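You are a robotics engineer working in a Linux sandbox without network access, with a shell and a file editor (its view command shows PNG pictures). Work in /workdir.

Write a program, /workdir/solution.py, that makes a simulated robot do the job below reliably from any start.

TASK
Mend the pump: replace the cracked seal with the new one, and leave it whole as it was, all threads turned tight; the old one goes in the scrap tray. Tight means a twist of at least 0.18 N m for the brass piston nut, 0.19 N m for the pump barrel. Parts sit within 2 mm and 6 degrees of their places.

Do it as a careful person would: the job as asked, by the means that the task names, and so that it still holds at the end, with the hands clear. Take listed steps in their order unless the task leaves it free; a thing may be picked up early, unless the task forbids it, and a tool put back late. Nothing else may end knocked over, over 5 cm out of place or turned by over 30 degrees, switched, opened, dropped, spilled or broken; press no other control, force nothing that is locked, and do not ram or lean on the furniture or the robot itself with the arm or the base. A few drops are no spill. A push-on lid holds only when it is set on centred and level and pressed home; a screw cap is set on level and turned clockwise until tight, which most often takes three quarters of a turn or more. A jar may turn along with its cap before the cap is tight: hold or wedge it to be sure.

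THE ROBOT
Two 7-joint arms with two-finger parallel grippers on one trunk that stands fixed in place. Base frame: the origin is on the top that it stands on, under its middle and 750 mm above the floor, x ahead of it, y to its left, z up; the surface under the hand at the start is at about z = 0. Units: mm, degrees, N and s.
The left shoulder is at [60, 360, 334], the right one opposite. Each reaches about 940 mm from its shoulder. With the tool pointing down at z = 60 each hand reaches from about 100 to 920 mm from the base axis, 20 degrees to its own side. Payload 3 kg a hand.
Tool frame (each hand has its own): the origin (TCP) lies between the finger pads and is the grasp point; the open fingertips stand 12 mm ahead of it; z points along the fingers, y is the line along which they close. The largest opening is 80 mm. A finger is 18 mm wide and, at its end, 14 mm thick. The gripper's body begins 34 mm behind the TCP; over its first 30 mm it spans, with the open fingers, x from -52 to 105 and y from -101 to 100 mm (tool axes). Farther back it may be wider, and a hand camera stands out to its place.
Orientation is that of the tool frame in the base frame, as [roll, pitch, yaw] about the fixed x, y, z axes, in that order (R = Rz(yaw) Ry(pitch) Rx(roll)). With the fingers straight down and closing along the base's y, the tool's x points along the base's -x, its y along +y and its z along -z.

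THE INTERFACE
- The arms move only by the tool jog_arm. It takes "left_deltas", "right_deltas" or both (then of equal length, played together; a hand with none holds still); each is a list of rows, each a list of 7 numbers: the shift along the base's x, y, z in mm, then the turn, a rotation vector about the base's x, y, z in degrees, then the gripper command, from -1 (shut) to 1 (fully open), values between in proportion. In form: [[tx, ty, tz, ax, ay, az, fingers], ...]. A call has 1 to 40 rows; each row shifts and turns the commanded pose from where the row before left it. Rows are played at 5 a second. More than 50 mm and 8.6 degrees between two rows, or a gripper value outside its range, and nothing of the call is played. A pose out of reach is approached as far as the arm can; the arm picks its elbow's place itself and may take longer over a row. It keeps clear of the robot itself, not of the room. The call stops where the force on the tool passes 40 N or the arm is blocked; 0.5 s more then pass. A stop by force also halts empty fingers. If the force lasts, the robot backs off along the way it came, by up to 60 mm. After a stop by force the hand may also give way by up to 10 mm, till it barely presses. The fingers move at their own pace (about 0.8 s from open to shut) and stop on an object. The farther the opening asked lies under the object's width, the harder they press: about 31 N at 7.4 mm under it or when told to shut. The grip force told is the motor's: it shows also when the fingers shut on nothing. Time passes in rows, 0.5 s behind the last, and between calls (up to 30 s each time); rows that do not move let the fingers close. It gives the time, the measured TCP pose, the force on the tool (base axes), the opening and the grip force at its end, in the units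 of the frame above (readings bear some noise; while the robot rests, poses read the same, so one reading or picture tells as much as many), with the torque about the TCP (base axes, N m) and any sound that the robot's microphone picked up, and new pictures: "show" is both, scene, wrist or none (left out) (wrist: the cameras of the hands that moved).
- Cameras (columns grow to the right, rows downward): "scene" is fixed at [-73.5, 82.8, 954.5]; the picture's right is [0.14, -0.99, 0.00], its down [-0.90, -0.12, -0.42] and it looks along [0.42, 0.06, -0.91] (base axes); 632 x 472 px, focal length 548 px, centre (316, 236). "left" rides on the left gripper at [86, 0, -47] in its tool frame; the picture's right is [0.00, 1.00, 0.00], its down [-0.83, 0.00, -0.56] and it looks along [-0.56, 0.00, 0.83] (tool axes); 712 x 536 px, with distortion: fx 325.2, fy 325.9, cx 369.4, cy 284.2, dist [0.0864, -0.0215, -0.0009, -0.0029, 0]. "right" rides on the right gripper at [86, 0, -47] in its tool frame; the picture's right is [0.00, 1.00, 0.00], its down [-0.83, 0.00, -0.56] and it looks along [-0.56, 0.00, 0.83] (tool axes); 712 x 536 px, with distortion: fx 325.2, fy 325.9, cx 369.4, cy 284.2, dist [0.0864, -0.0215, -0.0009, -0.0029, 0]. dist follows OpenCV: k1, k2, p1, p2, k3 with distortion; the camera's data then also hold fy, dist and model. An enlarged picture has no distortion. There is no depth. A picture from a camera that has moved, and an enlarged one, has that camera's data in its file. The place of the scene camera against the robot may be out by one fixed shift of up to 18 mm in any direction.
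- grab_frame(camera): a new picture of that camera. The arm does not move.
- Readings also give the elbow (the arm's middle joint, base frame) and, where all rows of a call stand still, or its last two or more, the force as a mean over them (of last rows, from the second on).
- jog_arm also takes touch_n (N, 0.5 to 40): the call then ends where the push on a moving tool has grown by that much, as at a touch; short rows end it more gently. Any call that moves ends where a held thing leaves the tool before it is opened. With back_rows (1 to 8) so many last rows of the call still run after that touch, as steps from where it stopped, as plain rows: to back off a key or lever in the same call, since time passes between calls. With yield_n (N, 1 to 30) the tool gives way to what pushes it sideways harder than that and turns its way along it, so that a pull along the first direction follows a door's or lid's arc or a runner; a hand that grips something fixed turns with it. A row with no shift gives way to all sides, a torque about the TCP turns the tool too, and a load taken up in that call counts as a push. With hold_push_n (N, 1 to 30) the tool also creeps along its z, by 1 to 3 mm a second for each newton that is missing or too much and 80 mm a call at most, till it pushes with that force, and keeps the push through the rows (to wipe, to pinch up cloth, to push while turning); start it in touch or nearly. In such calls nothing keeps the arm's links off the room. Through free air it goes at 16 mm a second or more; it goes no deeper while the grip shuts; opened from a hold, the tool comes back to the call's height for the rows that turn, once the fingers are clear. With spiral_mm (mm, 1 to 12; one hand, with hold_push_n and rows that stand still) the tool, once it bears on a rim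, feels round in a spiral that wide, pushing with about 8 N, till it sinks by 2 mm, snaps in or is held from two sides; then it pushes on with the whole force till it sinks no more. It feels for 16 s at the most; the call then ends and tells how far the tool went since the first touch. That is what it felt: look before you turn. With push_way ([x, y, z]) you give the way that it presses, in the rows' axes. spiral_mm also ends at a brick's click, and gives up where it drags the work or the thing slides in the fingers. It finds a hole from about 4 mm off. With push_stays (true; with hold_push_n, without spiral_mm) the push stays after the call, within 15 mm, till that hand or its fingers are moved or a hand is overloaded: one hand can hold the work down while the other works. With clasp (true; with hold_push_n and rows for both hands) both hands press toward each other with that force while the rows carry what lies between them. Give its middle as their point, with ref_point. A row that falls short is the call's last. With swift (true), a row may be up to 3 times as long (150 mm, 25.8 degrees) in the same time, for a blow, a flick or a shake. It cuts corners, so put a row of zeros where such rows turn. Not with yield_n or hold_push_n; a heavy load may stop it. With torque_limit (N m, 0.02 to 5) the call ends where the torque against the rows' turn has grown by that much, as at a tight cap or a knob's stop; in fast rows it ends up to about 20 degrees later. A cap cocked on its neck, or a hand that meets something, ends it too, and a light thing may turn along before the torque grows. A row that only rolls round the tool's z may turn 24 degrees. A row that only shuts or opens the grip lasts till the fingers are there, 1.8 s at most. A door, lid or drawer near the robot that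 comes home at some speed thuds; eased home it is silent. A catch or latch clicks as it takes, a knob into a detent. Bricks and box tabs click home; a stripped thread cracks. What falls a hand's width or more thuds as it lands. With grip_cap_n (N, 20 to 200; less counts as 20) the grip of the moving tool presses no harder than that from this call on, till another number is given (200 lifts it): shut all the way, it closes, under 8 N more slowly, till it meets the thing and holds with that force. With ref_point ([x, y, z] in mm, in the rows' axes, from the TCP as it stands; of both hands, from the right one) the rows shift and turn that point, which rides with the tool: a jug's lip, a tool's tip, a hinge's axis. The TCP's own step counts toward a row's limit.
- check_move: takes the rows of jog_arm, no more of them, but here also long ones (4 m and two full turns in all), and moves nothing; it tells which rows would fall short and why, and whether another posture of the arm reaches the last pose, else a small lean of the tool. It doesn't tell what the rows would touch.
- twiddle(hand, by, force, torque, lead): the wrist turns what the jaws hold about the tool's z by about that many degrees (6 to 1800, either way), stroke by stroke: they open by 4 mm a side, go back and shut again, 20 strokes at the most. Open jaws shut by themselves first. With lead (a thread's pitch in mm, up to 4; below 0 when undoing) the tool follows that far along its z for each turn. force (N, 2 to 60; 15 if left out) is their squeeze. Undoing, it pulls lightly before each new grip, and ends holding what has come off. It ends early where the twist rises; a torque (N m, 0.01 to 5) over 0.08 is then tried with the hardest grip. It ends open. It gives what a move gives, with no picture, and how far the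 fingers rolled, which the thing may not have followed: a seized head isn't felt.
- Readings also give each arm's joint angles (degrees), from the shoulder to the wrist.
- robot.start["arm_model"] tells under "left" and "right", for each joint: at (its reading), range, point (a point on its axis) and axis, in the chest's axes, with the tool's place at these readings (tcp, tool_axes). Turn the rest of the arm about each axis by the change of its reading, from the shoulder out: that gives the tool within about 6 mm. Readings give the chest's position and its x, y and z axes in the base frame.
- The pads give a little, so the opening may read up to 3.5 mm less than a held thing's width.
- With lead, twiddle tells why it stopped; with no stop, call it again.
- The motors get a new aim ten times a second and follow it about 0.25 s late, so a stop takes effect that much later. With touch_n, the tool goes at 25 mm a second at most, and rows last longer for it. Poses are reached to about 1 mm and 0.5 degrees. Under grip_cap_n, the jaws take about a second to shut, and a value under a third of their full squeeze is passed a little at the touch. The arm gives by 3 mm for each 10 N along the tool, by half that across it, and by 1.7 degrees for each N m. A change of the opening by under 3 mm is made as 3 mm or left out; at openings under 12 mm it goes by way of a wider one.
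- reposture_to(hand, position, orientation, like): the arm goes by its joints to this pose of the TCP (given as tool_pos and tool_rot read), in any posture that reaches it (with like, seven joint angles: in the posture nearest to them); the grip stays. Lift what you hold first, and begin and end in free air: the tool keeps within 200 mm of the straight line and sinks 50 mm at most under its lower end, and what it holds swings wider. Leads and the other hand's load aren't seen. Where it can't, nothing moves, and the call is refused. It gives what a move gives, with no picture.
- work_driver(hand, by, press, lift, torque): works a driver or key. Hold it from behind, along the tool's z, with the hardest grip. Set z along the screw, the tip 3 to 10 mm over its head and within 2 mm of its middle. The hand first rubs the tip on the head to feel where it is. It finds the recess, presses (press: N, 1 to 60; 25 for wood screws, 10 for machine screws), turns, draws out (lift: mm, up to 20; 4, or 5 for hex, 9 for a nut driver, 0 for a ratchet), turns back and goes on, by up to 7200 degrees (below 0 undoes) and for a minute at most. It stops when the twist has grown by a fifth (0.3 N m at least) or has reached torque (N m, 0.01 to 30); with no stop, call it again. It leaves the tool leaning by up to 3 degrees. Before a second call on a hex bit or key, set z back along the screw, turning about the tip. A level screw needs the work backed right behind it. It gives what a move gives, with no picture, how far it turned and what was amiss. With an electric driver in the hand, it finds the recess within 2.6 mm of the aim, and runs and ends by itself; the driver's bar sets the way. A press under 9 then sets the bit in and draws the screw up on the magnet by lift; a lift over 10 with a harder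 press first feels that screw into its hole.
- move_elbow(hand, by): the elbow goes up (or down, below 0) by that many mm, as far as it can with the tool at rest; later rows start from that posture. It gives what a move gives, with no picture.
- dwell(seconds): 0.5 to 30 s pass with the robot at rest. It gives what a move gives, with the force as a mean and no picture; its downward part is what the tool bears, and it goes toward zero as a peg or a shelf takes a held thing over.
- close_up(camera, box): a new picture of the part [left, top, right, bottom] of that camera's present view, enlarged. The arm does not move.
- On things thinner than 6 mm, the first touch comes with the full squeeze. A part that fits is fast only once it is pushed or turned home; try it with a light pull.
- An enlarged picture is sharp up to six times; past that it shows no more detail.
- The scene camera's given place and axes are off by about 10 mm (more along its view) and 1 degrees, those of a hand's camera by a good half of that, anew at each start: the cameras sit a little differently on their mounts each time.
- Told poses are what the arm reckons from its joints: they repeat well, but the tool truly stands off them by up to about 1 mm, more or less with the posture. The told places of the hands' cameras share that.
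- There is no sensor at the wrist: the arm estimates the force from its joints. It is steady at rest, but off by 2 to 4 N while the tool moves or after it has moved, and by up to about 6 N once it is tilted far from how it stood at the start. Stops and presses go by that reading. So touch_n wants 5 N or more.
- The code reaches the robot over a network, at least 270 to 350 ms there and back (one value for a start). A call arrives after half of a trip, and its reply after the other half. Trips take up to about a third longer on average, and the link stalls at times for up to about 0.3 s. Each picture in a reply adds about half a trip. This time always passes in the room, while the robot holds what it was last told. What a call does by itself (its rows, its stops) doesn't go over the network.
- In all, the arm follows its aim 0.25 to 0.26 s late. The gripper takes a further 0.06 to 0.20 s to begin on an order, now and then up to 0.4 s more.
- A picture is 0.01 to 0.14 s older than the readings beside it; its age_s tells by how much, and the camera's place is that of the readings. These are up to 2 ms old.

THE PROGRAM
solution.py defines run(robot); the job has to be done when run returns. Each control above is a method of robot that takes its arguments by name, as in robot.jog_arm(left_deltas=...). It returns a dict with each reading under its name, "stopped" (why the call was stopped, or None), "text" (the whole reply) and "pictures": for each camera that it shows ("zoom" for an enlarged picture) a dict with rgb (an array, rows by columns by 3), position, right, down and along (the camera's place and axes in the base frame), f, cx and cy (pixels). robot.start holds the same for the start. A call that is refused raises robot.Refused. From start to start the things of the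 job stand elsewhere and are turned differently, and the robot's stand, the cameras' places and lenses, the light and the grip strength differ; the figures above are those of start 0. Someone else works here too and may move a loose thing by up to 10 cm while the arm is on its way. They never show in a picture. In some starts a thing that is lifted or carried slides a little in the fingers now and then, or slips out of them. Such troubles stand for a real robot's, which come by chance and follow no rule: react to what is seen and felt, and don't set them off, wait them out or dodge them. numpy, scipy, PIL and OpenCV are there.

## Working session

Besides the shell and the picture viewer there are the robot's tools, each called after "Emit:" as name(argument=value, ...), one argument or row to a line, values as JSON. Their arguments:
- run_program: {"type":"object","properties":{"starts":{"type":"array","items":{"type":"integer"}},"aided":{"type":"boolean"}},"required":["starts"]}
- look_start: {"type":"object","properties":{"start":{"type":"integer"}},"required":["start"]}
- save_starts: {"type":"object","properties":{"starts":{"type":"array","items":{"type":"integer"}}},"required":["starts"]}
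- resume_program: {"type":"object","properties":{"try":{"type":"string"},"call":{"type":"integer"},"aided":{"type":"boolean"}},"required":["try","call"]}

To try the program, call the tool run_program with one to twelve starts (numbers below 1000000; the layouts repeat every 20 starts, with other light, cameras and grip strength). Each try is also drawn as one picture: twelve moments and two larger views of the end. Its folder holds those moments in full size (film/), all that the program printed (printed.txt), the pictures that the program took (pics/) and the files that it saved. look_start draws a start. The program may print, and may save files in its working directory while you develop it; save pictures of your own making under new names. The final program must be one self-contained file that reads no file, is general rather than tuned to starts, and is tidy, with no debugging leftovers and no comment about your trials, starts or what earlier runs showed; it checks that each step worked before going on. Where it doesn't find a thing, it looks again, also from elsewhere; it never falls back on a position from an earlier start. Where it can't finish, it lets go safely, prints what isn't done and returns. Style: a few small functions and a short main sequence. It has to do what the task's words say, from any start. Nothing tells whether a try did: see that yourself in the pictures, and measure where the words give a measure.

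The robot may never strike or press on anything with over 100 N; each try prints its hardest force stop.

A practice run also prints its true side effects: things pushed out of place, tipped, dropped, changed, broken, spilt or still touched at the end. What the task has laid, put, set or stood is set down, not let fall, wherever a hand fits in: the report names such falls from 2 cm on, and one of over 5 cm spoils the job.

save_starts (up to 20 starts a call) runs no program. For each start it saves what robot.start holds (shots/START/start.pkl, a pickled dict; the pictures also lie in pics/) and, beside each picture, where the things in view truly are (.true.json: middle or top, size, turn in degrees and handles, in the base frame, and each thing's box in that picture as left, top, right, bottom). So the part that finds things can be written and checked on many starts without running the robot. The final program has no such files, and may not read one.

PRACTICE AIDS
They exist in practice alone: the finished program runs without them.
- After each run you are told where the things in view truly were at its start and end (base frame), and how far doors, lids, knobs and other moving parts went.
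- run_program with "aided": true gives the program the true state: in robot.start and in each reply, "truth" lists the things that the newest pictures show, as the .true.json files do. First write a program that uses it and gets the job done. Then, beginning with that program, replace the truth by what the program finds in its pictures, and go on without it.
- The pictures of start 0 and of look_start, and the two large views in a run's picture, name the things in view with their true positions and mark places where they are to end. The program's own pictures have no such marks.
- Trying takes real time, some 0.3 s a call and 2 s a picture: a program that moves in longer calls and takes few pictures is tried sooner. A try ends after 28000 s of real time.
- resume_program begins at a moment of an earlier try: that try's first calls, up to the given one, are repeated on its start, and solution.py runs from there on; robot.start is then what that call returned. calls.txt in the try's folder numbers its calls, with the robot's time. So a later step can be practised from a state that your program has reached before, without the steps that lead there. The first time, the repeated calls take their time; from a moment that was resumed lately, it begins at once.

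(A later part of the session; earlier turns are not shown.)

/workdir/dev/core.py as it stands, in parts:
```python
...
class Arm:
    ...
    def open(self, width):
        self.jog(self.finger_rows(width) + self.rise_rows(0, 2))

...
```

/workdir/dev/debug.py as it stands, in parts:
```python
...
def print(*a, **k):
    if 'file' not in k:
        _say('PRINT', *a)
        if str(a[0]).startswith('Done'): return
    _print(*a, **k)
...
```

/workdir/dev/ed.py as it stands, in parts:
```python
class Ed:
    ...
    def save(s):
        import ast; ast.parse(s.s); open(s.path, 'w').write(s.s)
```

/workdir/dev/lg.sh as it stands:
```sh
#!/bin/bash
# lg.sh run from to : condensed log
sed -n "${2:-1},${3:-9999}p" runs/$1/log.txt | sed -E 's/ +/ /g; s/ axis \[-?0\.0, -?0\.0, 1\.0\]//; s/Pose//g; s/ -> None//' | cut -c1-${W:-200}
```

```bash
cd /workdir && W=170 dev/lg.sh 017_start33 | head -30; ls runs/017_start33/pics | head -30
```

```text
 0.0 #0 ==== STEP 0 survey ()
 0.0 #0 calibrate (left)
 12.8 #6 fit barrel guess [250.2 56.1 30. ] Seen([252.4 62.9 30. ] q0.88) err [-2.6 2.9 0. ] tilt 0 yaw -90.0
 26.4 #12 fit barrel guess [252.4 62.9 30. ] Seen([258.5 62.1 38.4] q0.97) err [3.5 2.1 8.4] tilt 0 yaw -90.0
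 26.4 #12 fit barrel guess [252.4 62.9 30. ] Seen([257.9 62.9 37.4] q0.85) err [2.9 2.9 7.4] tilt 0 yaw -90.0
 26.4 #12 fit barrel guess [252.4 62.9 30. ] Seen([252.6 57.8 36.1] q0.82) err [-2.4 -2.2 6.1] tilt 0 yaw -90.0
 26.4 #12 fit barrel guess [254.9 60.4 30. ] Seen([255.2 60.4 30.7] q0.98) err [0.2 0.4 0.7] tilt 0 yaw -90.0
 26.4 #12 fit barrel guess [254.9 60.4 30. ] Seen([254.7 60.7 30.1] q0.92) err [-0.3 0.7 0.1] tilt 0 yaw -90.0
 26.4 #12 fit barrel guess [254.9 60.4 30. ] Seen([255.2 60.3 29.2] q0.88) err [ 0.2 0.3 -0.8] tilt 0 yaw -90.0
 33.6 #14 calibrate (right)
 41.1 #19 fit barrel guess [245.8 76.8 30. ] Seen([244.5 74.8 30. ] q0.59) err [-10.5 14.8 0. ] tilt 0 yaw -90.0
 44.2 #22 fit barrel guess [251.2 71.2 30. ] Seen([247.5 62.7 30. ] q0.58) err [-7.5 2.7 0. ] tilt 0 yaw -90.0
 47.6 #25 fit barrel guess [242.4 79.5 30. ] Seen([241.1 78.6 30. ] q0.58) err [-13.9 18.6 0. ] tilt 0 yaw -90.0
 47.6 #25 PRINT Gave up: the pump is nowhere to be seen. Not done: find the pump, the tray and the new seal; take off the barrel; take off the nut; lay the cracked seal i
 47.6 #25 ==== STEP 1 stand_back ()
 47.6 #25 recover ()
000_left.json
000_left.png
000_right.json
000_right.png
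000_scene.json
000_scene.png
006_left.json
006_left.png
007_zoom.json
007_zoom.png
010_zoom.json
010_zoom.png
012_zoom.json
012_zoom.png
015_zoom.json
015_zoom.png
018_left.json
018_left.png
023_right.json
023_right.png
024_zoom.json
024_zoom.png
026_right.json
026_right.png
028_zoom.json
028_zoom.png
030_right.json
030_right.png
031_zoom.json
031_zoom.png
```

```bash
cd /workdir && cat mont.py | head -20; cd runs/017_start33/pics && python3 - <<'E'
from PIL import Image
ims=[Image.open(f).convert('RGB') for f in ['023_right.png','024_zoom.png','028_zoom.png','006_left.png']]
ims=[i.resize((int(i.width*400/i.height),400)) for i in ims]
W=max(ims[0].width+ims[1].width, ims[2].width+ims[3].width)
m=Image.new('RGB',(W,800)); m.paste(ims[0],(0,0)); m.paste(ims[1],(ims[0].width,0)); m.paste(ims[3],(0,400)); m.paste(ims[2],(ims[3].width,400)); m.save('/workdir/tmp/m.png')
E
```

```text
import sys, cv2, numpy as np
out, cols = sys.argv[1], int(sys.argv[2])
W = int(sys.argv[3])
ims = []
for f in sys.argv[4:]:
    im = cv2.imread(f)
    H = int(W * 0.753)
    s = min(W / im.shape[1], H / im.shape[0])
    im = cv2.resize(im, None, fx=s, fy=s, interpolation=cv2.INTER_AREA if s < 1 else cv2.INTER_CUBIC)
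    c = np.zeros((H, W, 3), np.uint8); c[:im.shape[0], :im.shape[1]] = im[:H, :W]
    p = f.split('/')
    cv2.putText(c, (p[1] + ' ' if len(p) > 2 else '') + p[-1][:-4], (5, 16), 0, 0.5, (0, 255, 0), 1)
    ims.append(c)
while len(ims) % cols: ims.append(np.zeros_like(ims[0]))
cv2.imwrite(out, np.vstack([np.hstack(ims[i:i + cols]) for i in range(0, len(ims), cols)]))
```

View /workdir/tmp/m.png

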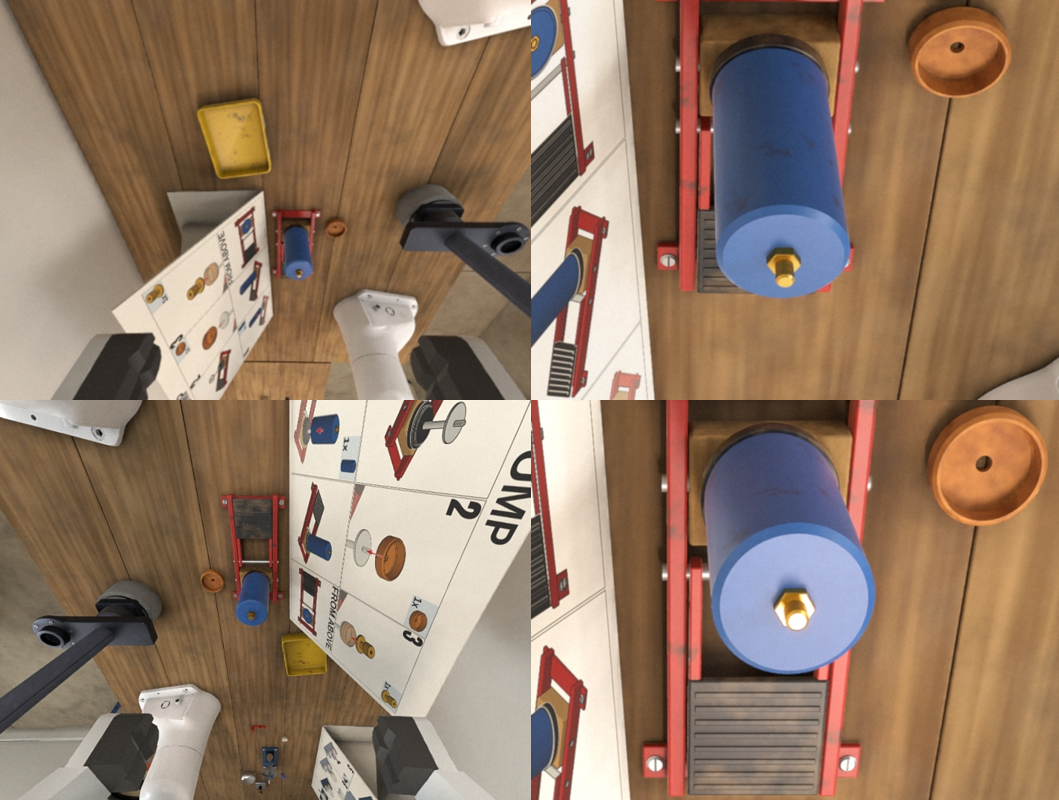

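```bash
cd /workdir && awk '/STEP 5/,/STEP 6/' runs/017_start31/log.txt | sed -E 's/ +/ /g; s/ axis \[-?0\.0, -?0\.0, 1\.0\]//; s/Pose//g; s/ -> None//; s/ q \[.*//' | cut -c1-170 | head -32; ls runs/017_start31/pics | tail -150 | grep png | tr '\n' ' ' | cut -c1-700
```

```text
 380.5 #240 ==== STEP 5 put_on (nut)
 380.5 #240 locate (nut)
 383.4 #243 fit nut guess [321. -6. 0.] Seen([321. -4.6 0. ] q0.86) err [-1. 0.4 0. ] tilt 0 yaw -62.0
 383.4 #243 take (nut [205.1 10.2 90. ])
 383.4 #244 way_to (Hold(nut [ 0. 0. 25.] 0.0) [321. -4.6 0. ]) -> way3 to ([321. -4.6 25. ] 44 0) | at ([321.8 -6.2 170.2] 30 0) w 58.0 0.1
 383.4 #245 way_to (Hold(nut [ 0. 0. 25.] 0.0) [205.1 10.2 90. ]) -> way3 to ([205.1 10.2 115. ] 33 0) | at ([321.8 -6.2 170.2] 30 0) w 58.0 0.1
 383.4 #245 pick (Hold(nut [ 0. 0. 25.] 0.0))
 383.4 #246 way_to (Hold(nut [ 0. 0. 25.] 0.0) [321. -4.6 0. ] None) -> way3 to ([321. -4.6 25. ] 44 0) | at ([321.8 -6.2 170.2] 30 0) w 58.0 0.1
 389.0 #249 fit nut guess [321. -4.6 0. ] Seen([321.6 -5. 0.1] q0.85) err [-0.4 0. 0.1] tilt 0 yaw -62.0
 393.8 #251 lift (Hold(nut [ 0. 0. 25.] 0.0))
 396.8 #254 way_to (Hold(nut [ 0. 0. 25.] 0.0) [205.1 10. 96. ]) -> way3 to ([205.1 10. 121. ] 46 0) | at ([320.6 -5.1 36.6] 44 -0) w 23.7 25.4
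 398.8 #255 >> heard: thud | stopped in row 5 (right hand): the held thing left the tool; the commanded pose is now the measured one
 398.8 #255 PRINT Once more: stopped in row 5 (right hand): the held thing left the tool; the commanded pose is now the measured one
 398.8 #255 recover ()
 403.1 #258 locate (nut)
 404.9 #261 fit nut guess [205.1 10.2 96. ] Seen([200.1 3.2 96.8] q0.31) err [-138.9 20.2 95.8] tilt 102 yaw 82.0
 404.9 #263 fit nut guess [224.2 31.7 0. ] Seen([222.3 42.1 0. ] q0.21) err [-116.7 59.1 -1. ] tilt 102 yaw 82.0
 404.9 #264 fit nut guess [340.5 -18.3 0. ] Seen([340.3 -14. 0. ] q0.25) err [ 1.3 3. -1. ] tilt 102 yaw 82.0
 404.9 #265 fit nut guess [391.7 227.4 0. ] Seen([392.5 240.7 0. ] q0.22) err [ 53.5 257.7 -1. ] tilt 102 yaw 82.0
 412.9 #268 fit nut guess [205.1 10.2 96. ] Seen([207.3 11.7 98.8] q0.30) err [-131.7 28.7 97.8] tilt 102 yaw 82.0
 412.9 #270 fit nut guess [122.7 20.7 0. ] Seen([124.3 17.3 0. ] q0.17) err [-214.7 34.3 -1. ] tilt 102 yaw 82.0
 412.9 #271 fit nut guess [340.3 -16.9 0. ] Seen([334.5 -13.5 0. ] q0.26) err [-4.5 3.5 -1. ] tilt 102 yaw 82.0
 412.9 #272 fit nut guess [283. 210.9 0. ] Seen([284.1 210.5 0. ] q0.18) err [-54.9 227.5 -1. ] tilt 102 yaw 82.0
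 418.7 #275 fit nut guess [205.1 10.2 96. ] Seen([206.2 8.4 87.3] q0.30) err [-132.8 25.4 86.3] tilt 102 yaw 82.0
 418.7 #277 fit nut guess [340.8 -17.7 0. ] Seen([348.8 -25.1 0. ] q0.17) err [ 9.8 -8.1 -1. ] tilt 102 yaw 82.0
 425.5 #280 fit nut guess [205.1 10.2 96. ] Seen([203.3 5.5 90.3] q0.44) err [-135.7 22.5 89.3] tilt 102 yaw 82.0
 425.5 #282 fit nut guess [338.9 -18.2 0. ] Seen([342.1 -10.3 0. ] q0.24) err [ 3.1 6.7 -1. ] tilt 102 yaw 82.0
 430.2 #285 fit nut guess [205.1 10.2 96. ] Seen([205.8 10.9 93.4] q0.25) err [-133.2 27.9 92.4] tilt 102 yaw 82.0
 430.2 #287 fit nut guess [339.8 -21.6 0. ] Seen([340.8 -29.9 0. ] q0.24) err [ 1.8 -12.9 -1. ] tilt 102 yaw 82.0
 436.9 #290 fit nut guess [205.1 10.2 96. ] Seen([206.7 15.8 85.7] q0.28) err [-132.3 32.8 84.7] tilt 102 yaw 82.0
 436.9 #292 fit nut guess [343.4 -19.4 0. ] Seen([349.1 -22.6 0. ] q0.33) err [10.1 -5.6 -1. ] tilt 102 yaw 82.0
 441.5 #295 fit nut guess [205.1 10.2 96. ] Seen([203.1 9.8 81.7] q0.27) err [-135.9 26.8 80.7] tilt 102 yaw 82.0
249_zoom.png 250_right.png 253_zoom.png 259_zoom.png 267_zoom.png 276_zoom.png 280_zoom.png 286_zoom.png 299_zoom.png 300_right.png 301_zoom.png 302_zoom.png 303_zoom.png 306_zoom.png 307_right.png 308_zoom.png 309_zoom.png 310_zoom.png 313_zoom.png 314_right.png 315_zoom.png 318_zoom.png 319_right.png 321_zoom.png 324_zoom.png 325_right.png 326_zoom.png 329_zoom.png 330_right.png 331_zoom.png 334_zoom.png 335_right.png 336_zoom.png 339_zoom.png 340_right.png 342_zoom.png 347_zoom.png 348_left.png 349_zoom.png 350_zoom.png 351_zoom.png 354_zoom.png 355_left.png 356_zoom.png 357_zoom.png 358_zoom.png 362_zoom.png 363_left.png 364_zoom.png 367_zoom.png 368_left.png 369_zoom.png 372_zoom.png 37
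```

```bash
cd /workdir && awk '/STEP 4/,/STEP 6/' runs/017_start34/log.txt | grep -v "way_to\|checks failed\|  locate\|recover" | sed -E 's/ +/ /g; s/ axis \[-?0\.0, -?0\.0, 1\.0\]//; s/Pose//g; s/ -> None//; s/guess \[[^]]*\] //' | cut -c1-170 | tail -n +12 | head -70
```

```text
 446.3 #364 check_hold () | at ([379.6 195.1 150.7] -212 35) w 44.0 37.5 q [ 82 -13 -64 156 -164 5 -34] F [-1. -1.3 -0.5]
 446.3 #364 lower ([381. 195. 0.] 6.00)
 453.6 #368 lower -> -0.66 | at ([381.5 194.5 17.2] -212 35) w 44.0 38.1 q [ 130 -42 -126 155 -164 31 -61] F [-0.5 -0.7 0.2]
 453.6 #368 let_go ([381. 195. 0.])
 461.8 #373 fit new seal Seen([381.9 194.5 0. ] q0.96) err [-0.1 -0.5 0. ] tilt 0 yaw 77.0
 470.4 #375 bring_nearer (new seal)
 476.0 #378 free_spot (Hold(new seal [ 0. 0. 14.5] 0.0) (left right))
 476.0 #379 free_spot -> [252. -21. 0.] | at ([289.9 199.3 400.2] -90 1) w 57.8 0.0 q [ 40 -52 -4 152 -4 80 -51] F [-1.1 1.8 -0.1]
 476.0 #379 pick (Hold(new seal [ 0. 0. 14.5] 0.0))
 481.7 #383 fit new seal Seen([381.2 193.5 -0.8] q0.92) err [-0.8 -1.5 -0.8] tilt 0 yaw 77.0
 486.6 #385 lift (Hold(new seal [ 0. 0. 14.5] 0.0))
 490.4 #387 set_down ([252. -21. 0.])
 490.4 #387 PRINT Once more: the new seal's place is out of reach
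 499.8 #389 take (new seal [154.6 -39.7 87. ])
 504.4 #393 fit new seal Seen([153.9 -40.5 134.2] axis [0.02, -0.0, 1.0] q0.87) err [ 0. 0.5 -0.8] tilt 0 yaw 170.0
 504.4 #393 check_hold () | at ([154. -41. 149.7] -2 0) w 43.5 37.3 q [ 51 -3 26 154 3 29 72] F [0. 1. 0.2]
 504.4 #393 lower ([154.5 -39.9 87. ] 103)
 512.3 #397 lower -> -1.23 | at ([155.3 -40.6 101.3] -2 -0) w 43.5 37.8 q [ 51 6 24 154 -8 20 81] F [-0.7 0.6 0.5]
 512.3 #397 let_go ([154.5 -39.9 87. ])
 518.4 #402 fit new seal Seen([154.1 -39.8 86.3] q0.84) err [-0.9 0.2 -0.7] tilt 0 yaw 171.0
 518.4 #402 PRINT Done: put on the new seal
 518.4 #402 ==== STEP 5 put_on (nut)
 521.6 #405 fit nut Seen([260.2 -96.8 0. ] q0.80) err [-1.8 -0.8 0. ] tilt 0 yaw 9.0
 521.6 #405 take (nut [154.6 -39.7 90. ])
 521.6 #407 pick (Hold(nut [ 0. 0. 25.] 0.0))
 527.2 #411 fit nut Seen([260.5 -96.5 -0.3] q0.86) err [-1.5 -0.5 -0.3] tilt 0 yaw 9.0
 532.1 #413 lift (Hold(nut [ 0. 0. 25.] 0.0))
 537.6 #418 fit nut Seen([154.3 -39.9 123.1] axis [0.01, 0.01, 1.0] q0.82) err [-0.6 0.2 -0.9] tilt 0 yaw -1.0
 537.6 #418 check_hold () | at ([153.7 -39.2 149.7] -2 0) w 23.5 38.2 q [ 51 -4 27 154 3 29 73] F [-1. -0.2 -0.4]
 537.6 #418 lower ([154.5 -39.9 96. ] 103)
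 545.7 #423 lower -> -1.41 | at ([154.1 -39.9 121.2] -2 0) w 23.5 38.3 q [ 50 2 26 154 -2 24 77] F [-0.6 1.5 0.4]
 545.7 #423 let_go ([154.5 -39.9 96. ])
 551.9 #428 fit nut Seen([153.8 -39.8 95.9] q0.83) err [-1.2 0.2 -0.1] tilt 0 yaw -1.0
 551.9 #428 screw_on (nut)
 551.9 #428 take_stand (nut)
 569.1 #454 take_stand -> (-257.72 -5.72) | at ([154.9 -40.2 114.9] -15 0) w 37.5 0.1 q [ 50 4 26 154 -4 23 65] F [ 0. -0.1 1. ]
 573.8 #455 stroke (nut -5.72 -257.72 1.50 33) | at ([154.5 -39.9 114.2] -258 0) w 24.3 29.9 q [ 27 5 48 154 -9 22 -175] F [-1.5 2.2 0.7]
 575.9 #457 fit nut Seen([154.5 -39.9 94.6] q0.51) err [-0.5 0.1 -0.4] tilt 0 yaw 107.0
 575.9 #457 gap (nut) -> 4.58 | at ([154.5 -39.9 114.2] -258 0) w 33.2 0.0 q [ 27 5 48 154 -9 22 -175] F [ 0. -0.1 0.4]
 583.4 #458 stroke (nut -5.72 -257.72 1.50 33) | at ([154.5 -40.1 114.4] -258 0) w 24.3 29.7 q [ 22 6 52 154 -11 23 -173] F [-0.2 0.6 1.3]
 585.0 #460 fit nut Seen([154.5 -39.9 93.9] q0.49) err [-0.5 0.1 -1.1] tilt 0 yaw -146.0
 585.0 #460 gap (nut) -> 3.87 | at ([154.5 -40.1 114.3] -258 0) w 33.2 0.1 q [ 22 6 52 154 -11 23 -173] F [-0.1 0.3 0.8]
 592.6 #461 stroke (nut -5.72 -257.72 1.50 33) | at ([154.4 -39.7 114.2] -258 0) w 23.5 29.5 q [ 22 5 52 154 -11 22 -173] F [-0.8 4.5 3.7]
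 594.2 #463 fit nut Seen([154.5 -39.9 93. ] q0.48) err [-0.5 0.1 -1. ] tilt 0 yaw -40.0
 594.2 #463 gap (nut) -> 3.03 | at ([154.9 -40.3 114. ] -258 0) w 33.5 0.1 q [ 22 6 52 154 -12 22 -173] F [-0.3 0.8 1.2]
 601.8 #464 stroke (nut -5.72 -257.72 1.50 33) | at ([154.5 -39.9 114.4] -257 0) w 23.5 30.5 q [ 18 6 56 154 -13 23 -171] F [-1.6 1.4 0.7]
 603.4 #466 fit nut Seen([154.5 -39.9 92.4] q0.35) err [-0.5 0.1 -0.6] tilt 0 yaw 67.0
 603.4 #466 PRINT Once more: the nut is not on its thread
 612.4 #472 fit nut Seen([153.8 -39.3 91.4] q0.79) err [-1.2 0.7 -1.6] tilt 0 yaw 67.0
 612.4 #472 screw_on (nut)
 612.4 #472 take_stand (nut)
 630.4 #498 take_stand -> (-257.72 -5.72) | at ([154.1 -40. 114.4] -249 0) w 37.5 0.1 q [ 16 6 58 154 -14 23 -162] F [-1.2 0.6 0.8]
 637.5 #499 stroke (nut -5.72 -257.72 1.50 33) | at ([154.4 -40.2 114.1] -257 0) w 23.5 30.1 q [ 12 8 62 154 -17 24 -168] F [-0.9 0.8 1. ]
 639.3 #501 fit nut Seen([154.5 -39.9 91.7] q0.46) err [-0.5 0.1 -0.3] tilt 0 yaw 175.0
 639.3 #501 gap (nut) -> 1.72 | at ([154.4 -40.3 114.1] -257 0) w 33.5 0.1 q [ 12 8 61 154 -17 24 -168] F [-0.6 0.4 0.8]
 646.9 #502 stroke (nut -5.72 -257.72 1.50 33) | at ([154.3 -40. 113.8] -258 -0) w 23.5 30.4 q [ 10 8 63 154 -18 24 -168] F [-1.9 2.2 4.8]
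 648.5 #504 fit nut Seen([154.5 -39.9 91. ] q0.35) err [-0.5 0.1 -1. ] tilt 0 yaw -77.0
 648.5 #504 PRINT Once more: the nut is not on its thread
 657.5 #510 fit nut Seen([153.9 -39.2 90.3] q0.72) err [-1.1 0.8 -1.7] tilt 0 yaw -77.0
 657.5 #510 screw_on (nut)
 657.5 #510 take_stand (nut)
 675.5 #536 take_stand -> (-257.72 -5.72) | at ([154.2 -39.5 113.7] -249 0) w 37.5 0.0 q [ 4 11 68 154 -24 24 -155] F [-0.5 0.3 -0.3]
 682.5 #537 stroke (nut -5.72 -257.72 1.50 33) | at ([154.3 -39.4 114. ] -257 0) w 23.5 30.2 q [ 0 13 72 153 -30 26 -159] F [-1.2 1. 1.8]
 685.0 #539 fit nut Seen([154.5 -39.9 90.3] q0.45) err [-0.5 0.1 -0.7] tilt 0 yaw 31.0
 685.0 #539 gap (nut) -> 0.31 | at ([154.3 -39.4 113.9] -257 0) w 33.5 0.0 q [ 0 13 71 153 -30 26 -159] F [-0.5 -0.2 -0.5]
 692.5 #540 stroke (nut -5.72 -257.72 0 33) | at ([154.4 -39.9 113.8] -258 0) w 23.5 30.6 q [ 1 13 71 153 -29 26 -161] F [-0.4 0. 0. ]
 699.2 #541 >> stopped in row 25 (left hand): the force on the tool passed its limit at 40 N (the readings are from after the stop); the commanded pose is now the measure
 699.2 #541 PRINT Once more: stopped in row 25 (left hand): the force on the tool passed its limit at 40 N (the readings are from after the stop); the commanded pose is n
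 707.3 #547 fit nut Seen([153.6 -40.1 88.8] q0.69) err [-1.4 -0.1 -1.2] tilt 0 yaw 2.0
 707.3 #547 screw_on (nut)
```

```bash
cd /workdir && cat > dev/ctx.sh <<'E'
#!/bin/bash
# ctx.sh run pattern before after
grep -v "take_stand (\|  recover\|locate (" runs/$1/log.txt | awk '!/way_to .*\([-0-9.]+\)\) ->/' | grep -B${3:-3} -A${4:-0} -E "$2" | sed -E 's/ +/ /g; s/ axis \[-?0\.0, -?0\.0, 1\.0\]//; s/Pose//g; s/ -> None//; s/guess \[[^]]*\] //; s/ \(the readings.*//; s/; the commanded.*//; s/ F \[.*//' | cut -c1-${W:-190}
E
chmod +x dev/ctx.sh; dev/ctx.sh 017_start22 "Once more" 3 | head -60; echo; dev/ctx.sh 017_start29 "Once more: st" 2
```

```text
 396.3 #260 way_to (Hold(cracked seal [ 0. 0. 14.5] 0.0) [105.7 10.2 87.6] None) -> way3 to ([105.7 10.2 102.1] -99 0) | at ([289.5 201.3 398.7] -90 0) w 79.9 0.0 q [ 70 -60 -25 152 -22 86 -
 402.9 #263 fit cracked seal Seen([106. 10.8 87.5] q0.77) err [1. 0.8 0.5] tilt 0 yaw -90.0
 407.9 #265 >> left hand out of reach, approached as far as the arm can: row 11 (row 11: the arm would meet the robot's body; short by 4.0 mm and 0.0 degrees)
 407.9 #265 PRINT Once more: the left arm fell short
--
 416.4 #275 way_to (Hold(cracked seal [ 0. 0. 14.5] 0.0) [105.7 10.2 87.5] None) -> way3 to ([105.7 10.2 102. ] -99 0) | at ([106.1 10. 170.1] -98 0) w 72.0 0.0 q [ 97 -16 -17 164 -9 32 -9]
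 421.7 #278 fit cracked seal Seen([106.2 10.9 87.4] q0.75) err [1.2 0.9 0.4] tilt 0 yaw -90.0
 426.6 #280 >> left hand out of reach, approached as far as the arm can: row 11 (row 11: the arm would meet the robot's body; short by 3.0 mm and 0.0 degrees)
 426.6 #280 PRINT Once more: the left arm fell short
--
 435.8 #290 way_to (Hold(cracked seal [ 0. 0. 14.5] 0.0) [105.7 10.2 87.6] None) -> way3 to ([105.7 10.2 102.1] -99 0) | at ([106.3 10.7 169.8] -98 0) w 72.0 0.1 q [ 96 -16 -16 164 -8 32 -11
 441.1 #293 fit cracked seal Seen([106.1 10.9 87.6] q0.76) err [1.1 0.9 0.6] tilt 0 yaw -90.0
 445.9 #295 >> left hand out of reach, approached as far as the arm can: row 11 (row 11: the arm would meet the robot's body; short by 3.0 mm and 0.0 degrees)
 445.9 #295 PRINT Once more: the left arm fell short
--
 561.5 #381 lower ([105.7 10.2 96. ] 103)
 566.2 #384 lower -> 5.22 | at ([105.3 9.9 127.3] -8 0) w 24.2 36.7 q [-47 12 124 164 -24 24 91]
 583.8 #385 >> left hand out of reach, approached as far as the arm can: row 2 (row 2: the arm would meet the robot's body; short by 0.0 mm and 0.0 degrees) | the left tool went since the fi
 583.8 #385 PRINT Once more: the left arm fell short
--
 586.5 #389 way_to (Hold(nut [-0.5 0. 26.1] 0.0) [105.3 9.9 90. ]) -> way3 to ([104.8 10.1 116.1] -21 0) | at ([106. 10. 122.4] -7 -0) w 23.4 37.3 q [-47 10 124 164 -22 23 91]
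 586.5 #390 way_to (Hold(nut [-0.5 0. 26.1] 0.0) [105.7 10.2 96. ]) -> way3 to ([105.2 10.3 122.1] -8 0) | at ([106. 10. 122.4] -7 -0) w 23.4 37.3 q [-47 10 124 164 -22 23 91]
 588.8 #391 >> stopped in row 2 (left hand): the held thing left the tool
 588.8 #391 PRINT Once more: stopped in row 2 (left hand): the held thing left the tool
--
 794.3 #496 check_hold () | at ([104.6 10.1 215.6] 21 0) w 50.7 37.2 q [ 60 -21 25 158 13 42 52]
 794.3 #496 lower ([105. 9.7 35.5] 116.00)
 803.8 #499 >> stopped in row 6 (right hand): the force on the tool passed its limit at 40 N
 803.8 #499 PRINT Once more: stopped in row 6 (right hand): the force on the tool passed its limit at 40 N
--
 806.4 #502 way_to (Hold(barrel [-1.5 0. 86.6] 0.0) [105.3 9.9 30. ]) -> way3 to ([103.9 9.4 116.6] 21 0) | at ([104.1 9.6 121.2] 21 -0) w 50.5 37.2 q [ 55 -4 29 162 4 22 60]
 806.4 #503 way_to (Hold(barrel [-1.5 0. 86.6] 0.0) [105. 9.7 35.5]) -> way3 to ([103.6 9.2 122.1] 21 0) | at ([104.1 9.6 121.2] 21 -0) w 50.5 37.2 q [ 55 -4 29 162 4 22 60]
 808.6 #504 >> stopped in row 2 (right hand): the force on the tool passed its limit at 40 N
 808.6 #504 PRINT Once more: stopped in row 2 (right hand): the force on the tool passed its limit at 40 N
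--
 818.2 #510 check_hold () | at ([103.6 8.2 214.4] 21 0) w 50.5 36.5 q [ 59 -22 26 159 14 42 52]
 818.2 #510 lower ([105. 9.7 35.5] 116.00)
 828.9 #514 >> stopped in row 6 (right hand): the force on the tool passed its limit at 40 N
 828.9 #514 PRINT Once more: stopped in row 6 (right hand): the force on the tool passed its limit at 40 N

 585.0 #363 stroke (nut 251.95 -0.05 0 33) | at ([204.9 60. 114.2] -0 0) w 24.5 30.7 q [ 45 8 24 148 -8 25 76]
 591.2 #364 >> stopped in row 22 (right hand): the force on the tool passed its limit at 40 N
 591.2 #364 PRINT Once more: stopped in row 22 (right hand): the force on the tool passed its limit at 40 N
--
 634.1 #400 stroke (nut 251.95 -0.05 0 33) | at ([206.2 59.9 114.5] -0 0) w 24.5 32.0 q [ 44 8 25 148 -8 25 77]
 640.7 #401 >> stopped in row 22 (right hand): the force on the tool passed its limit at 40 N
 640.7 #401 PRINT Once more: stopped in row 22 (right hand): the force on the tool passed its limit at 40 N
```

```bash
cd /workdir && awk '/STEP 4/,/STEP 5/' runs/017_start34/log.txt | grep -v "  locate\|recover\|fit " | sed -E 's/ +/ /g; s/ axis \[-?0\.0, -?0\.0, 1\.0\]//; s/Pose//g; s/ -> None \|/ NONE |/; s/guess \[[^]]*\] //; s/\| at.*//; s/Hold\(new seal//' | cut -c1-170 | head -48; dev/ctx.sh 017_start26 "Once more: st" 4 6
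```

```text
 358.6 #217 ==== STEP 4 put_on (new seal)
 378.9 #251 checks failed: {'the arm would meet the other arm': 28}
 378.9 #251 take (new seal [154.6 -39.7 87. ])
 378.9 #263 checks failed: {'the arm would meet the other arm': 11, "the arm would meet the robot's body": 1}
 378.9 #263 way_to ( [ 0. 0. 14.5] 0.0) [ 25.1 -204.2 0. ]) NONE 
 389.3 #285 checks failed: {'joint at its end ( is at the shoulder': 14, "the arm would meet the robot's body": 6}
 389.3 #285 way_to ( [ 0. 0. 14.5] 0.0) [ 25.1 -204.2 0. ]) NONE 
 389.3 #285 bring_nearer (new seal)
 389.3 #305 checks failed: {'joint at its end ( is at the shoulder': 14, "the arm would meet the robot's body": 6}
 389.3 #305 way_to ( [ 0. 0. 14.5] 0.0) [ 25.1 -204.2 0. ]) NONE 
 408.3 #319 checks failed: {'the arm would meet the other arm': 12}
 408.3 #319 way_to ( [ 0. 0. 14.5] 0.0) [ 25.1 -204.2 0. ]) NONE 
 408.3 #335 checks failed: {'the arm would meet the other arm': 12, "the arm would meet the robot's body": 4}
 408.3 #335 way_to ( [-5.6 0. 15.5] 20.0) [ 25.1 -204.2 0. ]) NONE 
 408.3 #344 checks failed: {'the arm would meet the other arm': 7, "the arm would meet the robot's body": 1}
 408.3 #344 way_to ( [-10.3 0. 14.7] 35.0) [ 25.1 -204.2 0. ]) -> way3 to ([ 25.1 -204.2 18. ] -266 35) 
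 408.3 #344 free_spot ( [-10.3 0. 14.7] 35.0) (left right))
 408.3 #344 way_to ( [-10.3 0. 14.7] 35.0) [252. -21. 0.]) NONE 
 408.3 #344 way_to ( [-10.3 0. 14.7] 35.0) [288. -39. 0.]) NONE 
 408.3 #345 way_to ( [-10.3 0. 14.7] 35.0) [381. 195. 0.]) -> way3 to ([381. 195. 18.] -212 35) 
 408.3 #345 free_spot -> [381. 195. 0.] 
 408.3 #345 pick ( [-10.3 0. 14.7] 35.0))
 408.3 #354 checks failed: {'the arm would meet the other arm': 7, "the arm would meet the robot's body": 1}
 408.3 #354 way_to ( [-10.3 0. 14.7] 35.0) [ 25.1 -204.2 0. ] None) -> way3 to ([ 25.1 -204.2 18. ] -266 35) 
 438.0 #359 lift ( [-10.3 0. 14.7] 35.0))
 441.8 #361 set_down ([381. 195. 0.])
 441.8 #362 way_to ( [-10.3 0. 14.7] 35.0) [381. 195. 0.]) -> way3 to ([381. 195. 18.] -212 35) 
 446.3 #364 check_hold () NONE 
 446.3 #364 lower ([381. 195. 0.] 6.00)
 453.6 #368 lower -> -0.66 
 453.6 #368 let_go ([381. 195. 0.])
 461.8 #373 way_to ( [ 0. 0. 14.5] 0.0) [381.9 194.5 0. ]) NONE 
 470.4 #375 way_to ( [ 0. 0. 14.5] 0.0) [381.9 194.5 0. ]) NONE 
 470.4 #375 bring_nearer (new seal)
 470.4 #375 way_to ( [ 0. 0. 14.5] 0.0) [381.9 194.5 0. ]) NONE 
 476.0 #378 way_to ( [ 0. 0. 14.5] 0.0) [381.9 194.5 0. ]) -> way3 to ([381.9 194.5 14.5] -95 0) 
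 476.0 #378 free_spot ( [ 0. 0. 14.5] 0.0) (left right))
 476.0 #379 way_to ( [ 0. 0. 14.5] 0.0) [252. -21. 0.]) -> way3 to ([252. -21. 14.5] -131 0) 
 476.0 #379 free_spot -> [252. -21. 0.] 
 476.0 #379 pick ( [ 0. 0. 14.5] 0.0))
 476.0 #380 way_to ( [ 0. 0. 14.5] 0.0) [381.9 194.5 0. ] None) -> way3 to ([381.9 194.5 14.5] -95 0) 
 486.6 #385 lift ( [ 0. 0. 14.5] 0.0))
 490.4 #387 set_down ([252. -21. 0.])
 490.4 #387 way_to ( [ 0. 0. 14.5] 0.0) [252. -21. 0.]) NONE 
 490.4 #387 PRINT Once more: the new seal's place is out of reach
 499.8 #389 take (new seal [154.6 -39.7 87. ])
 499.8 #390 way_to ( [ 0. 0. 14.5] 0.0) [154.6 -39.7 87. ]) -> way3 to ([154.6 -39.7 101.5] -2 0) 
 499.8 #391 way_to ( [ 0. 0. 14.5] 0.0) [154.5 -39.9 87. ]) -> way3 to ([154.5 -39.9 101.5] -2 0) 
 376.7 #237 fit new seal Seen([330.6 -67.2 -0. ] q0.90) err [ 0.6 -0.2 -0. ] tilt 0 yaw 62.0
 381.6 #239 lift (Hold(new seal [ 0. 0. 14.5] 0.0))
 385.2 #242 way_to (Hold(new seal [ 0. 0. 14.5] 0.0) [254.4 -40. 87. ]) -> way3 to ([254.4 -40. 101.5] 11 0) | at ([330.2 -66.8 25.9] 18 0) w 44.2 35.9 q [ 73 29 -12 134 19 19 61]
 387.1 #243 >> stopped in row 3 (left hand): the held thing left the tool
 387.1 #243 PRINT Once more: stopped in row 3 (left hand): the held thing left the tool
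 394.2 #249 fit new seal Seen([256.2 -37. 66.8] q0.42) err [-78.8 30. 66.8] tilt 0 yaw 44.0
 394.2 #251 fit new seal Seen([334.4 -67. 0. ] q0.93) err [-0.6 -0. 0. ] tilt 0 yaw 44.0
 394.2 #251 take (new seal [255.2 -39.9 87. ])
 394.2 #252 way_to (Hold(new seal [ 0. 0. 14.5] 0.0) [334.4 -67. 0. ]) -> way3 to ([334.4 -67. 14.5] 18 0) | at ([330.6 -66.5 169.7] 4 0) w 61.6 0.0 q [ 77 8 -19 136 5 37 59]
 394.2 #253 way_to (Hold(new seal [ 0. 0. 14.5] 0.0) [255.2 -39.9 87. ]) -> way3 to ([255.2 -39.9 101.5] -2 0) | at ([330.6 -66.5 169.7] 4 0) w 61.6 0.0 q [ 77 8 -19 136 5 37 59]
 394.2 #253 pick (Hold(new seal [ 0. 0. 14.5] 0.0))
```

```bash
cd /workdir && python3 - <<'E'
import pickle, cv2, numpy as np
L=pickle.load(open('runs/017_start31/looks.pkl','rb'))
sel=[l for l in L if l['part']=='nut' and l['truth'] and l['truth'][0]['tilt']>50 and np.hypot(*(np.array(l['guess'][0][:2])-(339,-17)))<15]
print(len(sel), sel[0]['truth'])
ims=[cv2.resize(cv2.imdecode(l['jpg'],1)[...,::-1],(300,226)) for l in sel[:8]]
cv2.imwrite('tmp/m.png',np.vstack([np.hstack(ims[:4]),np.hstack(ims[4:8])]))
E
```

```text
18 [{'name': 'brass piston nut', 'centre': [339.0, -17.0, 14.0], 'size': [35.0, 33.0, 26.0], 'yaw': 82.0, 'tilt': 102, 'foot_top_z': [-10.0, 38.0]}]
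```

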